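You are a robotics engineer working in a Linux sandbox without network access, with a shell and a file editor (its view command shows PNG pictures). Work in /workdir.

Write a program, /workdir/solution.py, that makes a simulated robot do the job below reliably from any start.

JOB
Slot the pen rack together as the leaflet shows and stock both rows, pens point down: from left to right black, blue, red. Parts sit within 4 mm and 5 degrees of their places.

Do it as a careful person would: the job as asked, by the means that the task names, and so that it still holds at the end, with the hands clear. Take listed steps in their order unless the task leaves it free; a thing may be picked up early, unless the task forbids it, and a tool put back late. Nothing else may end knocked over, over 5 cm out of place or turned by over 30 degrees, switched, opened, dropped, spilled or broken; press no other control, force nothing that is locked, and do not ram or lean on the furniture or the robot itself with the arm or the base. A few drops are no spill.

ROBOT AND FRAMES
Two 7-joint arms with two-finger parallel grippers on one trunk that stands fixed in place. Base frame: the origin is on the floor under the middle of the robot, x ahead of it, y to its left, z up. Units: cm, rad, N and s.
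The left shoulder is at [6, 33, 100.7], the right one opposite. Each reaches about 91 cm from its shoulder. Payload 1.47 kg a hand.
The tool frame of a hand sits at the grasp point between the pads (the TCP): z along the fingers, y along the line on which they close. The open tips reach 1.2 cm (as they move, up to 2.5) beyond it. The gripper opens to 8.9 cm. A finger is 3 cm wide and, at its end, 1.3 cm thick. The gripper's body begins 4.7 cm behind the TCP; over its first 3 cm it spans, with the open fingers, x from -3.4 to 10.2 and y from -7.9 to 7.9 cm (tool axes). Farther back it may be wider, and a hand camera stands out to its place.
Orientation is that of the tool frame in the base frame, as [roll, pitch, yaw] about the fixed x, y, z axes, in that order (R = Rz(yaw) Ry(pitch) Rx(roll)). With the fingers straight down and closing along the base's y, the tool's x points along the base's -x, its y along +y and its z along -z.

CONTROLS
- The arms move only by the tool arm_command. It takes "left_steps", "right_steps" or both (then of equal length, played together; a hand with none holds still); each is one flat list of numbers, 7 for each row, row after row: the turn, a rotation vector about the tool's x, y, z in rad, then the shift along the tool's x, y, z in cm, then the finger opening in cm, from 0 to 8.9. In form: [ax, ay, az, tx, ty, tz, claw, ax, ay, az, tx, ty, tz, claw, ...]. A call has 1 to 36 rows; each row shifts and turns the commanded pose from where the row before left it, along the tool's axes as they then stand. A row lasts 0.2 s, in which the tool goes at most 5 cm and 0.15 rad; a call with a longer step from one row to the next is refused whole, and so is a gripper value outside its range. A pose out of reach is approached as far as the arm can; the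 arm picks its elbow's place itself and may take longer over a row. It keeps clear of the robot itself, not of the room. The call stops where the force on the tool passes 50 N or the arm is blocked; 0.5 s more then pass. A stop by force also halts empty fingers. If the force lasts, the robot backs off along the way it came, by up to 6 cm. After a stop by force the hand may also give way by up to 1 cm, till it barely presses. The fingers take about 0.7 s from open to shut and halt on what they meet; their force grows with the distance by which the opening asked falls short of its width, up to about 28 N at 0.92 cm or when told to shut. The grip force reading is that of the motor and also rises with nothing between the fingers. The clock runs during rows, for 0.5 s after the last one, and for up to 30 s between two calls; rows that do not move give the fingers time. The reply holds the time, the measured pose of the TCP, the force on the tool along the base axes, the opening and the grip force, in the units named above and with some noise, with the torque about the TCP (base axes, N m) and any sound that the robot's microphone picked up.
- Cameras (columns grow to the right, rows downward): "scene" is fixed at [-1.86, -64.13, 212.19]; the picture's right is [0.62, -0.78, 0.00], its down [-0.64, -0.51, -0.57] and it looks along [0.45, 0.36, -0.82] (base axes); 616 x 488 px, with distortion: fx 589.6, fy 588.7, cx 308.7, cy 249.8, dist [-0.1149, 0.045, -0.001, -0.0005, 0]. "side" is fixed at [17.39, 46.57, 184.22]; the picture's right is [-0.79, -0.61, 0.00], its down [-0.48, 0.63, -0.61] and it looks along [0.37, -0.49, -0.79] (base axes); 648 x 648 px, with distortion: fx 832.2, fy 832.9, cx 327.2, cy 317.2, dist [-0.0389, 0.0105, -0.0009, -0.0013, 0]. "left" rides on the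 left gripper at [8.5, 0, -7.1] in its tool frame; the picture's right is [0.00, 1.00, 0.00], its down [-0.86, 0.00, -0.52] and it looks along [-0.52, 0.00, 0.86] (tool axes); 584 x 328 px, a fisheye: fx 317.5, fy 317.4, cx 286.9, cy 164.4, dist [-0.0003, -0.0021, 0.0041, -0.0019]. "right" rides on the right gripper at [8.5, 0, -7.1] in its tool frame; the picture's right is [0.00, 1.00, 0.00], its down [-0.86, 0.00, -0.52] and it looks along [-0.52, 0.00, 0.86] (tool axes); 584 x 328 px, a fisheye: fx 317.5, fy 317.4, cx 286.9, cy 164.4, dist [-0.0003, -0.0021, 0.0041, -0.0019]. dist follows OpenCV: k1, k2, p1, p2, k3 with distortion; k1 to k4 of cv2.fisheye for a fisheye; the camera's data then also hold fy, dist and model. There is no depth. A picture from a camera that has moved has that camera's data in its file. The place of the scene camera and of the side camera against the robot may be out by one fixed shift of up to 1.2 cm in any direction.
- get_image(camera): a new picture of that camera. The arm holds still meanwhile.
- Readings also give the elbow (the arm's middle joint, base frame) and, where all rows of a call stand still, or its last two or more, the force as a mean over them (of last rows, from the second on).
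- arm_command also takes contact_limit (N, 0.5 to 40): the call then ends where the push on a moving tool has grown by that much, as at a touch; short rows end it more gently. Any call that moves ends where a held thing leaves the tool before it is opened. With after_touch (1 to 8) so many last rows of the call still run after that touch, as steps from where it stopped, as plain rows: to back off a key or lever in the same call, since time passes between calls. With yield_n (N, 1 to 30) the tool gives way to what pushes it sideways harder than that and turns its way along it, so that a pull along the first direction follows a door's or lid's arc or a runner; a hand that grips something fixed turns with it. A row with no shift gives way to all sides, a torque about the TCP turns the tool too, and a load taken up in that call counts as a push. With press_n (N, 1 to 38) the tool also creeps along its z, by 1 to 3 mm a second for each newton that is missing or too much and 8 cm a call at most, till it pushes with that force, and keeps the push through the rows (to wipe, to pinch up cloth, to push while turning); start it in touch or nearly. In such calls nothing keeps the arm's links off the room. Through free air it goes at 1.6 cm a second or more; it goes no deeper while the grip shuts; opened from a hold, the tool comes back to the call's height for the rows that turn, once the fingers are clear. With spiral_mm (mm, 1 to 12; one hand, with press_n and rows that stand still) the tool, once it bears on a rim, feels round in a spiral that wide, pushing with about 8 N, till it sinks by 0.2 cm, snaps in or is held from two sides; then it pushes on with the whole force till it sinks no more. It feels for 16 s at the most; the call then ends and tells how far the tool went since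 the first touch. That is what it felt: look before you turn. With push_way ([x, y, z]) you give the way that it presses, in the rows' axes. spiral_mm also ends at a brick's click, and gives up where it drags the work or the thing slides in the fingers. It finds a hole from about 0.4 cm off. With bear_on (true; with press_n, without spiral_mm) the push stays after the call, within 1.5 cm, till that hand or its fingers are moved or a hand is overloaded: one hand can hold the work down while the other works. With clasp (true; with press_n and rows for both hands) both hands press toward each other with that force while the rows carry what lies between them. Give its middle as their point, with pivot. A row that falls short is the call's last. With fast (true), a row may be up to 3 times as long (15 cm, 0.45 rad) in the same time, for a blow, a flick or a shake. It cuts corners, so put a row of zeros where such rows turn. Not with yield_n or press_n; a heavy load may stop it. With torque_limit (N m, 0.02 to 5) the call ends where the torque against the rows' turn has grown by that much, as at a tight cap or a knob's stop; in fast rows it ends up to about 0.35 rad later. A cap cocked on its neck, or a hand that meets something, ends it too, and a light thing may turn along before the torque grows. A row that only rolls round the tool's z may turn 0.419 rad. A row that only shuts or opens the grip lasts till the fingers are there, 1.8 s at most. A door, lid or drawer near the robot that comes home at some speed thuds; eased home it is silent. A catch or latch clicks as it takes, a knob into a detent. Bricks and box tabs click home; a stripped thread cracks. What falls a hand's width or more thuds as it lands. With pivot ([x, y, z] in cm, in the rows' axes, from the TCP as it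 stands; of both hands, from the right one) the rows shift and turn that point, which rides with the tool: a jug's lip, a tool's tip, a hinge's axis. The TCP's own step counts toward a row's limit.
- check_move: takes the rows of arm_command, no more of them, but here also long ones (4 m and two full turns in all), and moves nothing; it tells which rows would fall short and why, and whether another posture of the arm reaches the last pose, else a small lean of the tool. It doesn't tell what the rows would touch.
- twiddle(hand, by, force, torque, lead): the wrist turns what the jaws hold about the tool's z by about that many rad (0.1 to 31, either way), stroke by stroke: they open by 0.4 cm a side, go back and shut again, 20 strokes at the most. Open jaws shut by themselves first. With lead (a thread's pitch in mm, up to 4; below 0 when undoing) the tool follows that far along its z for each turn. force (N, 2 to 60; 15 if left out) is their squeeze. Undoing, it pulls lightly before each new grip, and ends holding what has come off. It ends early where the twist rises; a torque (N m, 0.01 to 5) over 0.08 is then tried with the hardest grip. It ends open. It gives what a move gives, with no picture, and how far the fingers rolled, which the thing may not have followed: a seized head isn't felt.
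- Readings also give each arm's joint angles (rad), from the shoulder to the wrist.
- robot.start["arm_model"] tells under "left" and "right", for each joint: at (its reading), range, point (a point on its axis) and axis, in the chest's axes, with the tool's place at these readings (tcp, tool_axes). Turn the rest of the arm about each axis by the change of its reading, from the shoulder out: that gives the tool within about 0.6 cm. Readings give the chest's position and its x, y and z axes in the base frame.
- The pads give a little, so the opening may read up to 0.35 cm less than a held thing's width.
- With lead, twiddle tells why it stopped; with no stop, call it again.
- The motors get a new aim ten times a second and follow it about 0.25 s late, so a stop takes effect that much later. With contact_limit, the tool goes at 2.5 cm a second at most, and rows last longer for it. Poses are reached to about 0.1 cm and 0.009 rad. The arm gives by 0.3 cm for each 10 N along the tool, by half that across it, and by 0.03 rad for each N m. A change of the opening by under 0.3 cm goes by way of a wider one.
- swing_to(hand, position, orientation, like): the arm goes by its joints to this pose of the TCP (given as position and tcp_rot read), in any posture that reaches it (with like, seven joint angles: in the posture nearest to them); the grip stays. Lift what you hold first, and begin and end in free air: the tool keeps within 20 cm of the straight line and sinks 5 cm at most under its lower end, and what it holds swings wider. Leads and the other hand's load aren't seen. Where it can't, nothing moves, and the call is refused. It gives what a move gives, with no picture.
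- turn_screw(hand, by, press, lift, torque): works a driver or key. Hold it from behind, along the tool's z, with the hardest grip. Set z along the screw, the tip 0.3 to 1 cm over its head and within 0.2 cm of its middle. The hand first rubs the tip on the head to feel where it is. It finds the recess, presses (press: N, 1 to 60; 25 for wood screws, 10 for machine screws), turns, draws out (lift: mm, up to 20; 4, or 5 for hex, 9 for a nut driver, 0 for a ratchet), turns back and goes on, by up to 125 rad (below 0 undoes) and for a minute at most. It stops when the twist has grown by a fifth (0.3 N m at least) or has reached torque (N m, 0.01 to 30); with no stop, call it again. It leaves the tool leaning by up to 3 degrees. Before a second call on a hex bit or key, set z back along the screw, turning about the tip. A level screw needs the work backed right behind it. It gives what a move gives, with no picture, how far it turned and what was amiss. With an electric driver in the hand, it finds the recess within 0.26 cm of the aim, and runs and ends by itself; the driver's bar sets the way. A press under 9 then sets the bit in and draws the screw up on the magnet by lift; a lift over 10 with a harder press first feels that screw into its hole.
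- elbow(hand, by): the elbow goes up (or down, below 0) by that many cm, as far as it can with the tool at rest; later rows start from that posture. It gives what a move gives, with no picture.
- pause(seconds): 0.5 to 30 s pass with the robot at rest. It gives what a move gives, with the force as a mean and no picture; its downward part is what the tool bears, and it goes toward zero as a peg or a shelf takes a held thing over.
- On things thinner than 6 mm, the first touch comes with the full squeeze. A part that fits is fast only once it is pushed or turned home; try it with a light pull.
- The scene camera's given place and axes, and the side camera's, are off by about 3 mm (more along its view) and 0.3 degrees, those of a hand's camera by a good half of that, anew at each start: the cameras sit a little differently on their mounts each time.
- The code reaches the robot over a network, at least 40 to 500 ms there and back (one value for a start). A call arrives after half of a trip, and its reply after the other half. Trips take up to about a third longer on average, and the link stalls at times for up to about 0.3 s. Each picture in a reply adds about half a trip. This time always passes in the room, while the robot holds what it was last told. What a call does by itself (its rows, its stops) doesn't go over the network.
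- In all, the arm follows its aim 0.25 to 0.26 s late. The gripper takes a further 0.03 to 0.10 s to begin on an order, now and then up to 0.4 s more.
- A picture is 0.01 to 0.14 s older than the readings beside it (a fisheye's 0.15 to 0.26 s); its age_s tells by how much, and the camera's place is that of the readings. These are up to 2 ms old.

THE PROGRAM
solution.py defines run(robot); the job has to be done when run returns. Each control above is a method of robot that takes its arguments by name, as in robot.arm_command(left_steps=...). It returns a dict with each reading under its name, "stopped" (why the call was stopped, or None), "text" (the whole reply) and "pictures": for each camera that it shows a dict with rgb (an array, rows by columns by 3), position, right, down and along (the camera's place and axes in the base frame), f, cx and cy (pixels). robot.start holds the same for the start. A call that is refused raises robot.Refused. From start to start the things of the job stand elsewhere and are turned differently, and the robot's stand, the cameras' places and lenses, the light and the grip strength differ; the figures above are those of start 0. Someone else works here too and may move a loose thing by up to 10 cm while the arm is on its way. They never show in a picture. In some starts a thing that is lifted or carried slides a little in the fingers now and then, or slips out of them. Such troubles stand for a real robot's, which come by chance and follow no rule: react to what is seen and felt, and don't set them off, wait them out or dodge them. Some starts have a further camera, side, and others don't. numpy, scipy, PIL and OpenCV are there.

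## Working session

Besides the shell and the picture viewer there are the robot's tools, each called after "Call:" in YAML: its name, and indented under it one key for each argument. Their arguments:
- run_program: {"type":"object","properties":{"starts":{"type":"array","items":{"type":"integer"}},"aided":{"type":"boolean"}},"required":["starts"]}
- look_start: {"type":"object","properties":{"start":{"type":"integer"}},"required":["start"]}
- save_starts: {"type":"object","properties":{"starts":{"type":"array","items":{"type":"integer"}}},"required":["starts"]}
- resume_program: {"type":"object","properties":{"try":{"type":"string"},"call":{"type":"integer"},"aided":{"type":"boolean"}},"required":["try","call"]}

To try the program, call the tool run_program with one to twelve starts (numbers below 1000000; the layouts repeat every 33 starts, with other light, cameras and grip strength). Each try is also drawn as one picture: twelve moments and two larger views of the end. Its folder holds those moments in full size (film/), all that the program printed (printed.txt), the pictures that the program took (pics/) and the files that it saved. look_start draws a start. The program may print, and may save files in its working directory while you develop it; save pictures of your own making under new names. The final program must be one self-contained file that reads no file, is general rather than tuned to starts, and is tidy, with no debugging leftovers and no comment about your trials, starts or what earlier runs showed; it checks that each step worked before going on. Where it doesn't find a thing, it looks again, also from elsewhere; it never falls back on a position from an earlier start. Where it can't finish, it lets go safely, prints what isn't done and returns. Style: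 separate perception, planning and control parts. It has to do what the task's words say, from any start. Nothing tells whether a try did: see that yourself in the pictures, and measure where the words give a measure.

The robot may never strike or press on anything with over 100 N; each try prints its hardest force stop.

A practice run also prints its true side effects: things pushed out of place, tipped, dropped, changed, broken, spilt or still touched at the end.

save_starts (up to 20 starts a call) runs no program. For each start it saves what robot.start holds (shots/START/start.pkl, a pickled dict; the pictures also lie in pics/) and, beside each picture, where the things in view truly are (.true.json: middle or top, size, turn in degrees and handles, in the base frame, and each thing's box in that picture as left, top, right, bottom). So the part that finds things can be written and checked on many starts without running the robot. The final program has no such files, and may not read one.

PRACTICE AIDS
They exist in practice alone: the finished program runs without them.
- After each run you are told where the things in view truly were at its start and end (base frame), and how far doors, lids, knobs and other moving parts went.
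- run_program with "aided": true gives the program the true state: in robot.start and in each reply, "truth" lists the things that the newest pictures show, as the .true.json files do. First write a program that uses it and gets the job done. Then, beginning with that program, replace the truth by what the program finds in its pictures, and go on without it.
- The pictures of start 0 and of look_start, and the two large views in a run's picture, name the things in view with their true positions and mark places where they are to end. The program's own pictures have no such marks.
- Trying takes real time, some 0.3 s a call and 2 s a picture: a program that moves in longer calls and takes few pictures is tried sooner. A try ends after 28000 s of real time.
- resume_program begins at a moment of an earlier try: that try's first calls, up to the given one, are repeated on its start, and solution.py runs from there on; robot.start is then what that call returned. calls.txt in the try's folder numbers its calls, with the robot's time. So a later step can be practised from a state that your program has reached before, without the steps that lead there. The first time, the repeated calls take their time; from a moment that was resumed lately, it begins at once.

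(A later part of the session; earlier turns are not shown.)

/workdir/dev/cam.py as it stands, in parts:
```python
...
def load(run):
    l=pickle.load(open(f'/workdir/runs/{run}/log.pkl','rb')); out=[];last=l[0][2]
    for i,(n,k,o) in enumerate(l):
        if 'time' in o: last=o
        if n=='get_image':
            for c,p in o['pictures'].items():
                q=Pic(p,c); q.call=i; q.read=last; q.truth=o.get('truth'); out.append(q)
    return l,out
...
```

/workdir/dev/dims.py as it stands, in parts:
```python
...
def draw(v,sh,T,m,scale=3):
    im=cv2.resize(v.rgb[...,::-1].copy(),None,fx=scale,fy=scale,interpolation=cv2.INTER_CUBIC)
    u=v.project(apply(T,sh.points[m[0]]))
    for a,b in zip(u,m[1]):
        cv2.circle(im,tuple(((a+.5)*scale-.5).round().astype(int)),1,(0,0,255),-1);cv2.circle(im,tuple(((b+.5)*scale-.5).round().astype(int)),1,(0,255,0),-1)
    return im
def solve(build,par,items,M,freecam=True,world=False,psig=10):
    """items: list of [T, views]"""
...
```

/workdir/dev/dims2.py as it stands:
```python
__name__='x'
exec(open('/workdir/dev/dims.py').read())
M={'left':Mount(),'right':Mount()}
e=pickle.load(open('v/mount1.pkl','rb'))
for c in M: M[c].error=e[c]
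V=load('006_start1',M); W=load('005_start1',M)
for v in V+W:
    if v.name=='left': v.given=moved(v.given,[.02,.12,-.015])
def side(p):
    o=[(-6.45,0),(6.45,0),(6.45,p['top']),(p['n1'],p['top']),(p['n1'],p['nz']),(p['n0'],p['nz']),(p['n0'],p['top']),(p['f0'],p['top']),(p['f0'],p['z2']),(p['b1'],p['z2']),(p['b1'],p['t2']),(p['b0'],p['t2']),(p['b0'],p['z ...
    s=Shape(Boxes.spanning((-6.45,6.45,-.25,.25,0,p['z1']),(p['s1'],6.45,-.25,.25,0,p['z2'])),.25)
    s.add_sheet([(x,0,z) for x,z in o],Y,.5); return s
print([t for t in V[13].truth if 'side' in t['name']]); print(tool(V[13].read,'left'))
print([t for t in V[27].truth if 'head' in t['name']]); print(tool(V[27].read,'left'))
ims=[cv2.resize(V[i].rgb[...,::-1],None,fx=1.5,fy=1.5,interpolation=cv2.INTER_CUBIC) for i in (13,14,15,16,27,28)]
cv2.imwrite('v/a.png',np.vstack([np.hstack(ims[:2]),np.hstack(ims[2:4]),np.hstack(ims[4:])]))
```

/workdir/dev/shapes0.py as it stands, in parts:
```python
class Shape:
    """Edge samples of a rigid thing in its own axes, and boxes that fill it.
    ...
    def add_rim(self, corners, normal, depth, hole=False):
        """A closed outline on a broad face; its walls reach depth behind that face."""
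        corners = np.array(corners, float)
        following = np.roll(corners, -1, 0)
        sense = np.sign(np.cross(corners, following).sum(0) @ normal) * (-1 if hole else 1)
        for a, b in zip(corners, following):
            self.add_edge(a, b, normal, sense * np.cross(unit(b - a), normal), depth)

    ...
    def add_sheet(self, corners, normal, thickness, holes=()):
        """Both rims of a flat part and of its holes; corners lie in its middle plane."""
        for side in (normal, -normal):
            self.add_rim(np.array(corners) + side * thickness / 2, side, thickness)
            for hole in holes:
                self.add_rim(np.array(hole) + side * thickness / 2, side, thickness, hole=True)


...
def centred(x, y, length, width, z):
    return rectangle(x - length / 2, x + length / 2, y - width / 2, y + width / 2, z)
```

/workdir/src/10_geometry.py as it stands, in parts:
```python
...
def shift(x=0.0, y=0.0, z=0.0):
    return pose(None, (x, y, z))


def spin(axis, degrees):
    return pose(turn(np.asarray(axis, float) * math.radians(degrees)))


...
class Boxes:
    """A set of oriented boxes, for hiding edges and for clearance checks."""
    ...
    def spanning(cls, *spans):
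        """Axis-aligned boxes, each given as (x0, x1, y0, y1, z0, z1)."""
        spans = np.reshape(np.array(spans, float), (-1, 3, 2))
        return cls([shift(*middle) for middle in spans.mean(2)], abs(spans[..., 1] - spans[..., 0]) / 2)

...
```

View /workdir/v/a.png

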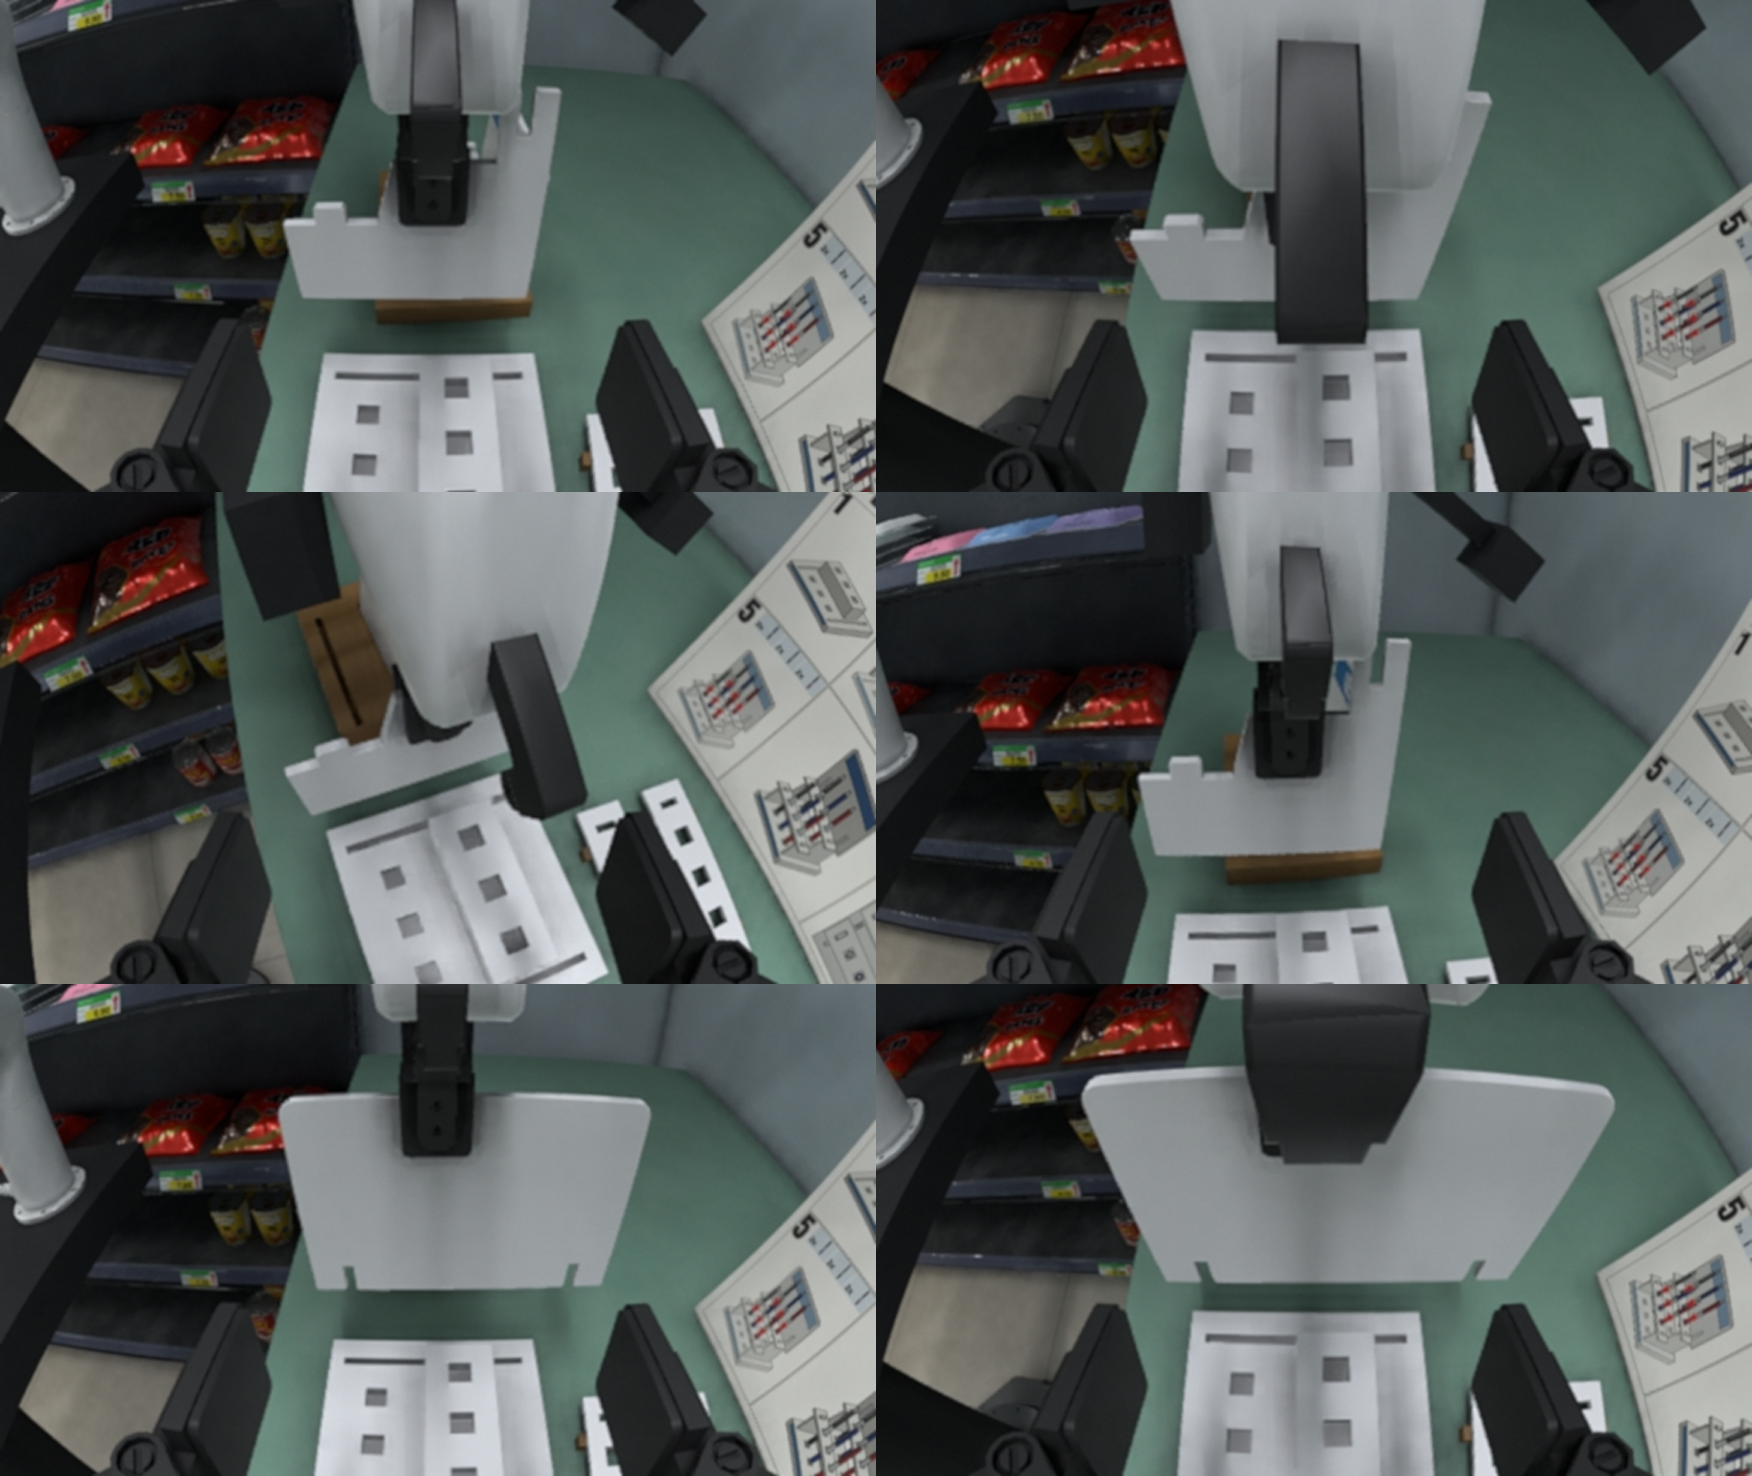

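```bash
cd /workdir; sed -i '/^print(\[t for/,$d' dev/dims2.py; cat >> dev/dims2.py <<'E'
ps=dict(top=12.4,n0=4.65,n1=5.27,nz=10.35,f0=3.85,z2=8.9,t2=9.85,b0=.85,b1=2.4,s1=-.85,s0=-1.6,z1=5.5,t1=6.45,a0=-4.7,a1=-3.15)
sh,Ts,ms=solve(side,ps,[[shift(60.1,9,83.8),[V[13],V[14],V[15],V[16]]]],M,freecam=False,psig=.02)
a=draw(V[13],sh,Ts[0],ms[0][0],5)[200:1100,850:2000]; b=draw(V[16],sh,Ts[0],ms[0][3],5)[400:1300,800:1600]
def header(p):
    y,w,d=p['y'],p['w']/2,p['d']; h=p['h']; e=p['e']
    o=[(-e,0),(-y-w,0),(-y-w,d),(-y+w,d),(-y+w,0),(y-w,0),(y-w,d),(y+w,d),(y+w,0),(e,0),(e,h-.8),(e-.8,h),(.8-e,h),(-e,h-.8)]
    s=Shape(Boxes.spanning((-e,e,-.25,.25,d,h-.8)),.25); s.add_sheet([(x,0,z) for x,z in o],Y,.5); return s
sh2,T2,m2=solve(header,dict(y=6.6,w=.6,d=2.,h=12.5,e=8.8),[[shift(62.6,8.9,83.85),V[27:31]]],M,freecam=False,psig=.02)
def plate(p):
    s=Shape(Boxes.spanning((-1.9,-1,-8.3,8.3,0,.5),(1,1.9,-8.3,8.3,0,.5)),.25)
    s.add_rim(centred(0,0,p['W'],p['L'],.5),Z,.5)
    for y in(-1,0,1): s.add_rim(centred(0,y*p['py'],p['hx'],p['hy'],.5),Z,.5,True)
    for y in(-1,1): s.add_rim(centred(0,y*p['sy'],p['sl'],p['sw'],.5),Z,.5,True)
    return s
sh3,T3,m3=solve(plate,dict(W=3.8,L=16.6,py=3.6,hx=1.47,hy=1.47,sy=6.6,sl=1.7,sw=.62),[[shift(72.9,-3.1,75.2)@spin(Z,-4),[W[11]]],[shift(79.1,-3.5,75.2)@spin(Z,-4),[W[11]]],[shift(72.9,-3.1,75.2)@spin(Z,-4),[W[12]]],[shift(79.1,-3.5,75.2)@spin(Z,-4),[W[12]]]],M,freecam=False,psig=.05)
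cv2.imwrite('v/a.png',np.hstack([a,b]))
E
python3 dev/dims2.py
```

```text
{'top': 12.398, 'n0': 4.65, 'n1': 5.27, 'nz': 10.35, 'f0': 3.85, 'z2': 8.894, 't2': 9.85, 'b0': 0.85, 'b1': 2.4, 's1': -0.825, 's0': -1.66, 'z1': 5.444, 't1': 6.469, 'a0': -4.705, 'a1': -3.105} bias 0.005 left world [0. 0. 0.]
 pose [60.005  8.995 83.798] [ 0.482 -0.255 -0.042]
 med res [0.21, 0.12, 0.21, 0.18]
{'y': 6.613, 'w': 0.656, 'd': 2.029, 'h': 12.473, 'e': 8.79} bias 0.121 left world [0. 0. 0.]
 pose [62.6    8.872 83.892] [-0.028 -0.335  0.216]
 med res [0.13, 0.1, 0.09, 0.08]
{'W': 3.81, 'L': 16.638, 'py': 3.604, 'hx': 1.463, 'hy': 1.449, 'sy': 6.62, 'sl': 1.723, 'sw': 0.61} bias -0.02 left world [ 0. -0. -0.]
 pose [72.887 -3.05  75.173] [-0.158  0.131 -4.131]
 pose [79.088 -3.496 75.193] [-0.189  0.191 -4.184]
 pose [72.886 -3.054 75.209] [ 0.141  0.245 -4.1  ]
 pose [79.096 -3.501 75.242] [-0.084  0.123 -4.111]
 med res [0.09, 0.1, 0.1, 0.08]
```

View /workdir/v/a.png

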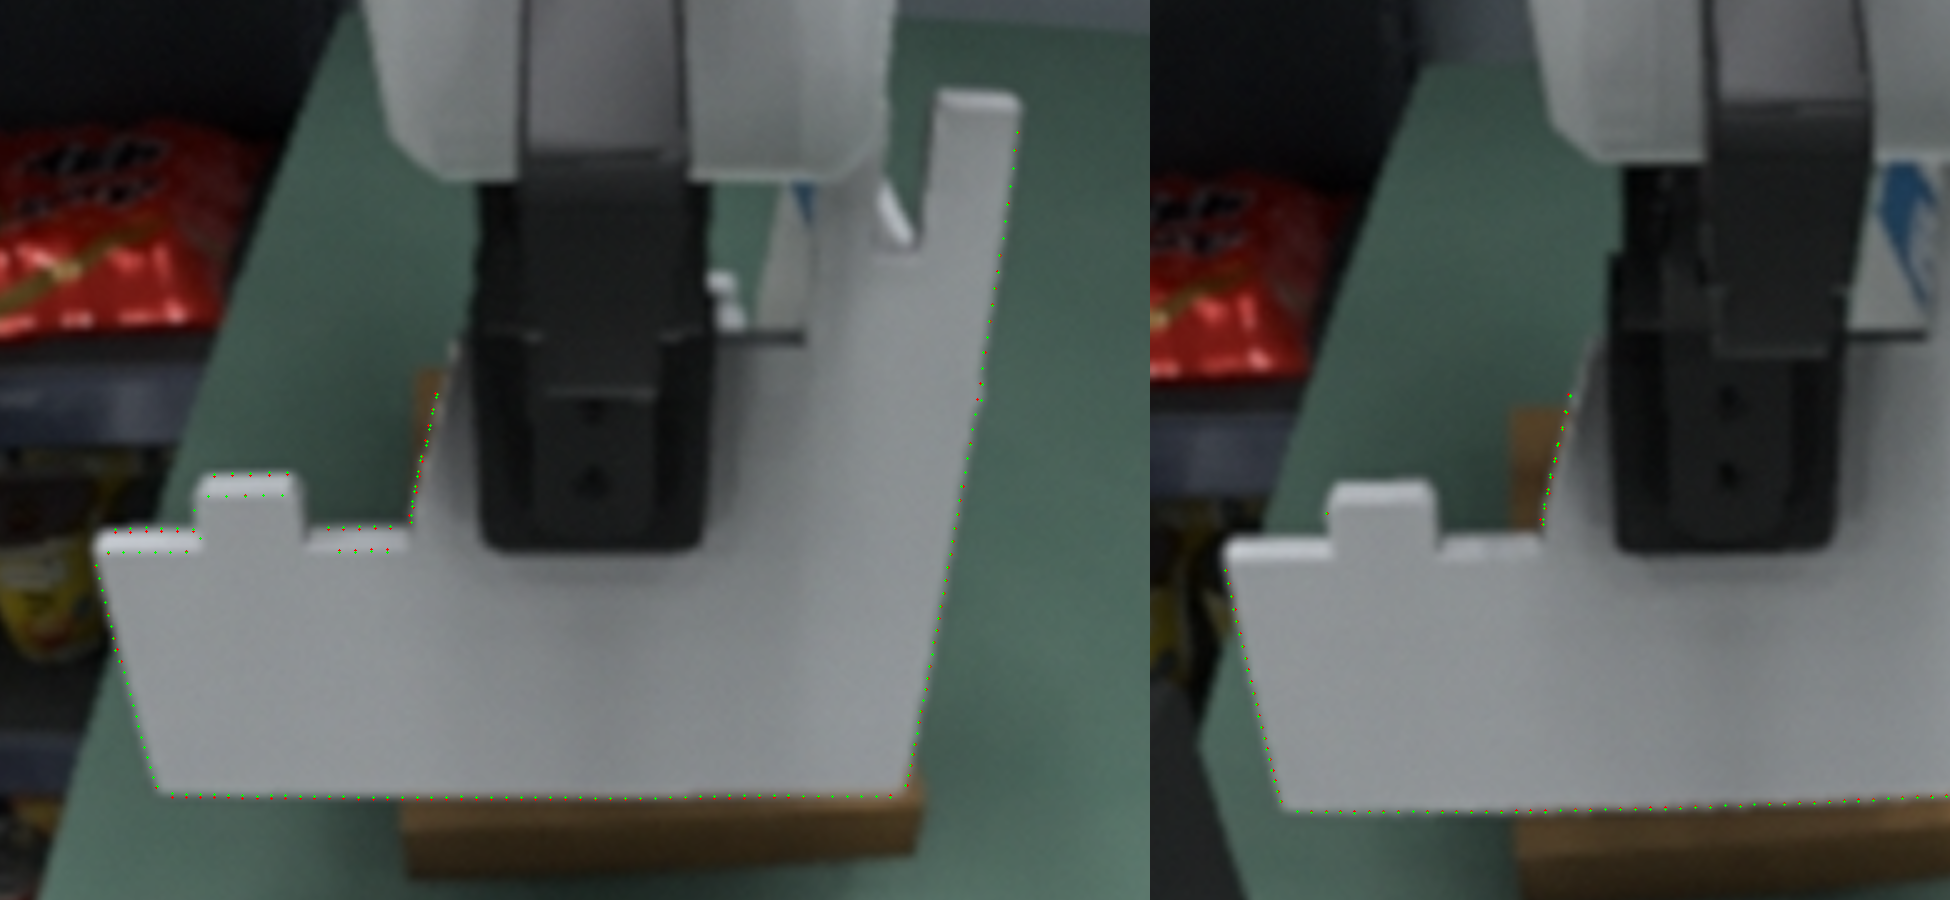

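```bash
cd /workdir; cat > /tmp/a.py <<'E'
exec(open('/workdir/dev/cam.py').read())
import glob,json
seen=set()
for run in('004_start1','005_start1','006_start1'):
    l=pickle.load(open(f'runs/{run}/log.pkl','rb'))
    for n,k,o in l:
        for t in o.get('truth',[]) or []:
            if t['name'] not in seen: seen.add(t['name']); print(t)
for f in sorted(glob.glob('shots/*/pics/*.true.json')):
    for t in json.load(open(f))['things']:
        if 'leaf' in t['name'] or 'table' in t['name']: print(f,t)
print(l[0][2]['arm_model']['left']); print(l[0][2]['arm_model']['right'])
for n,k,o in l[::6]:
    if 'time' in o:
        print(n,[(o[h+'_position'],np.round(o[h+'_joint angles'],2).tolist()) for h in('left',)])
E
python3 /tmp/a.py | cut -c1-900 | head -70
```

```text
{'name': 'side panel', 'centre': [57.1, 26.6, 80.8], 'size': [0.5, 12.9, 12.4], 'yaw': 0.0, 'tilt': 0, 'foot_top_z': [74.6, 87.0]}
{'name': 'hole plate', 'centre': [72.9, -3.1, 75.4], 'size': [16.6, 3.8, 0.5], 'yaw': -94.0, 'tilt': 0, 'foot_top_z': [75.2, 75.7]}
{'name': 'header panel', 'centre': [66.5, 26.6, 80.8], 'size': [17.6, 0.5, 12.5], 'yaw': -90.0, 'tilt': 3, 'foot_top_z': [74.6, 87.1]}
{'name': 'click pen', 'centre': [57.8, -13.7, 81.7], 'size': [1.3, 1.1, 14.2], 'yaw': -115.0, 'tilt': 0, 'foot_top_z': [74.6, 88.8]}
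{'name': 'panel holder', 'centre': [61.6, 26.6, 75.0], 'size': [20.0, 12.5, 2.0], 'yaw': -90.0, 'tilt': 0, 'foot_top_z': [74.0, 76.0]}
{'name': 'pen rack base', 'centre': [61.0, 2.0, 76.7], 'size': [17.0, 15.1, 5.4], 'yaw': -90.0, 'tilt': 0, 'foot_top_z': [74.0, 79.4]}
{'name': 'pen block', 'centre': [58.3, -18.4, 76.5], 'size': [12.5, 9.0, 5.0], 'yaw': -115.0, 'tilt': 0, 'foot_top_z': [74.0, 79.0]}
{'name': 'plate rest', 'centre': [76.0, -3.3, 74.6], 'size': [11.4, 11.0, 1.2], 'yaw': -94.0, 'tilt': 0, 'foot_top_z': [74.0, 75.2]}
{'name': 'leaflet', 'centre': [95.8, -6.4, 87.3], 'size': [42.0, 19.3, 26.5], 'yaw': -86.0, 'tilt': 0, 'foot_top_z': [74.0, 100.5]}
{'at': [1.11911, -0.49288, -0.72833, 2.04238, -0.32166, 1.48493, -2.65971], 'range': [[-3.05433, 3.05433], [-2.02458, 2.05949], [-3.05433, 3.05433], [-0.05236, 3.15905], [-3.05433, 3.05433], [-1.65806, 3.10669], [-3.05433, 3.05433]], 'point': [[6.0, 33.0, 0.0], [6.0, 33.0, 0.0], [-0.05, 45.47, 25.81], [4.6, 43.89, 27.67], [36.53, 29.96, 32.06], [36.53, 29.96, 32.06], [43.27, 26.44, 22.36]], 'axis': [[0.0, 0.0, -1.0], [0.8997, 0.4364, 0.0], [0.2065, -0.4257, -0.881], [0.4156, 0.8533, -0.3149], [-0.8829, 0.4616, 0.0857], [0.4633, 0.8862, 0.0001], [-0.0001, 0.0, 1.0]], 'slides': [False, False, False, False, False, False, False], 'tcp': [43.27, 26.44, 7.38], 'tool_axes': [[-1.0, -0.0001, -0.0001], [-0.0001, 1.0, 0.0], [0.0001, 0.0, -1.0]]}
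{'at': [-0.19443, 0.14626, -0.54088, 1.63241, 0.07645, 1.38387, 2.39686], 'range': [[-3.05433, 3.05433], [-2.02458, 2.05949], [-3.05433, 3.05433], [-0.05236, 3.15905], [-3.05433, 3.05433], [-1.65806, 3.10669], [-3.05433, 3.05433]], 'point': [[6.0, -33.0, 0.0], [6.0, -33.0, 0.0], [10.19, -33.83, 28.99], [14.04, -37.34, 28.33], [40.24, -60.69, 29.57], [40.24, -60.69, 29.57], [45.83, -65.84, 19.87]], 'axis': [[0.0, 0.0, 1.0], [0.1932, 0.9812, 0.0], [0.143, -0.0282, 0.9893], [0.6654, 0.7427, -0.075], [0.7225, -0.666, -0.1856], [0.6778, 0.7352, 0.0001], [0.0002, -0.0001, -1.0]], 'slides': [False, False, False, False, False, False, False], 'tcp': [45.83, -65.84, 4.89], 'tool_axes': [[-1.0, 0.0, -0.0002], [0.0, 1.0, -0.0001], [0.0002, -0.0001, -1.0]]}
start [([43.29, 26.43, 108.07], [1.12, -0.49, -0.73, 2.04, -0.32, 1.48, -2.66])]
pause [([61.39, 2.19, 90.06], [0.48, 0.46, 0.07, 1.7, -0.24, 0.77, 0.69])]
arm_command [([61.21, 1.9, 90.02], [0.49, 0.46, 0.07, 1.69, -0.24, 0.79, 0.7])]
arm_command [([61.25, 1.94, 89.98], [0.49, 0.46, 0.07, 1.7, -0.24, 0.77, 0.71])]
arm_command [([61.12, 1.76, 90.11], [0.49, 0.46, 0.07, 1.7, -0.24, 0.78, 0.71])]
arm_command [([61.17, 1.64, 89.85], [0.5, 0.46, 0.07, 1.69, -0.24, 0.78, 0.71])]
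arm_command [([61.24, 1.73, 89.88], [0.49, 0.46, 0.07, 1.69, -0.24, 0.78, 0.71])]
arm_command [([61.18, 1.89, 89.91], [0.49, 0.46, 0.07, 1.7, -0.24, 0.77, 0.71])]
pause [([61.08, 6.48, 97.26], [0.65, 0.59, -0.21, 1.21, -0.04, 1.43, 2.05])]
pause [([61.03, 1.61, 90.86], [0.02, 0.66, 0.58, 1.42, -0.1, 1.11, -1.39])]
pause [([57.16, 27.76, 86.95], [-0.06, 0.26, 0.17, 2.01, -0.06, 0.87, 1.71])]
arm_command [([57.14, 27.7, 82.82], [-0.05, 0.33, 0.16, 2.04, -0.07, 0.77, 1.72])]
arm_command [([61.15, 8.97, 91.96], [0.09, 0.51, 0.4, 1.53, -0.21, 1.14, 0.54])]
pause [([61.14, 8.93, 92.0], [0.1, 0.51, 0.4, 1.52, -0.21, 1.14, 0.54])]
arm_command [([57.18, 27.62, 95.06], [-0.0, 0.17, 0.12, 1.88, -0.03, 1.1, 1.7])]
pause [([57.12, 27.66, 98.33], [0.01, 0.14, 0.1, 1.82, -0.02, 1.18, 1.69])]
pause [([57.12, 27.66, 98.33], [0.01, 0.14, 0.1, 1.82, -0.02, 1.18, 1.69])]
arm_command [([61.08, 8.9, 96.04], [0.1, 0.48, 0.41, 1.45, -0.2, 1.24, 0.53])]
pause [([61.04, 8.9, 96.02], [0.1, 0.48, 0.41, 1.46, -0.2, 1.24, 0.53])]
arm_command [([61.03, 8.9, 96.02], [0.1, 0.48, 0.41, 1.46, -0.2, 1.24, 0.53])]
arm_command [([61.04, 8.89, 96.02], [0.1, 0.48, 0.41, 1.46, -0.2, 1.24, 0.53])]
```

```bash
cd /workdir; cat > /tmp/b.py <<'E'
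exec(open('/workdir/dev/cam.py').read())
l,P=load('005_start1')
ims=[cv2.resize(P[i].rgb[...,::-1],None,fx=1.5,fy=1.5,interpolation=cv2.INTER_CUBIC) for i in (15,16,17,20,0,3)]
cv2.imwrite('v/a.png',np.vstack([np.hstack(ims[:2]),np.hstack(ims[2:4]),np.hstack(ims[4:])]))
E
python3 /tmp/b.py
```

```text
(no output)
```

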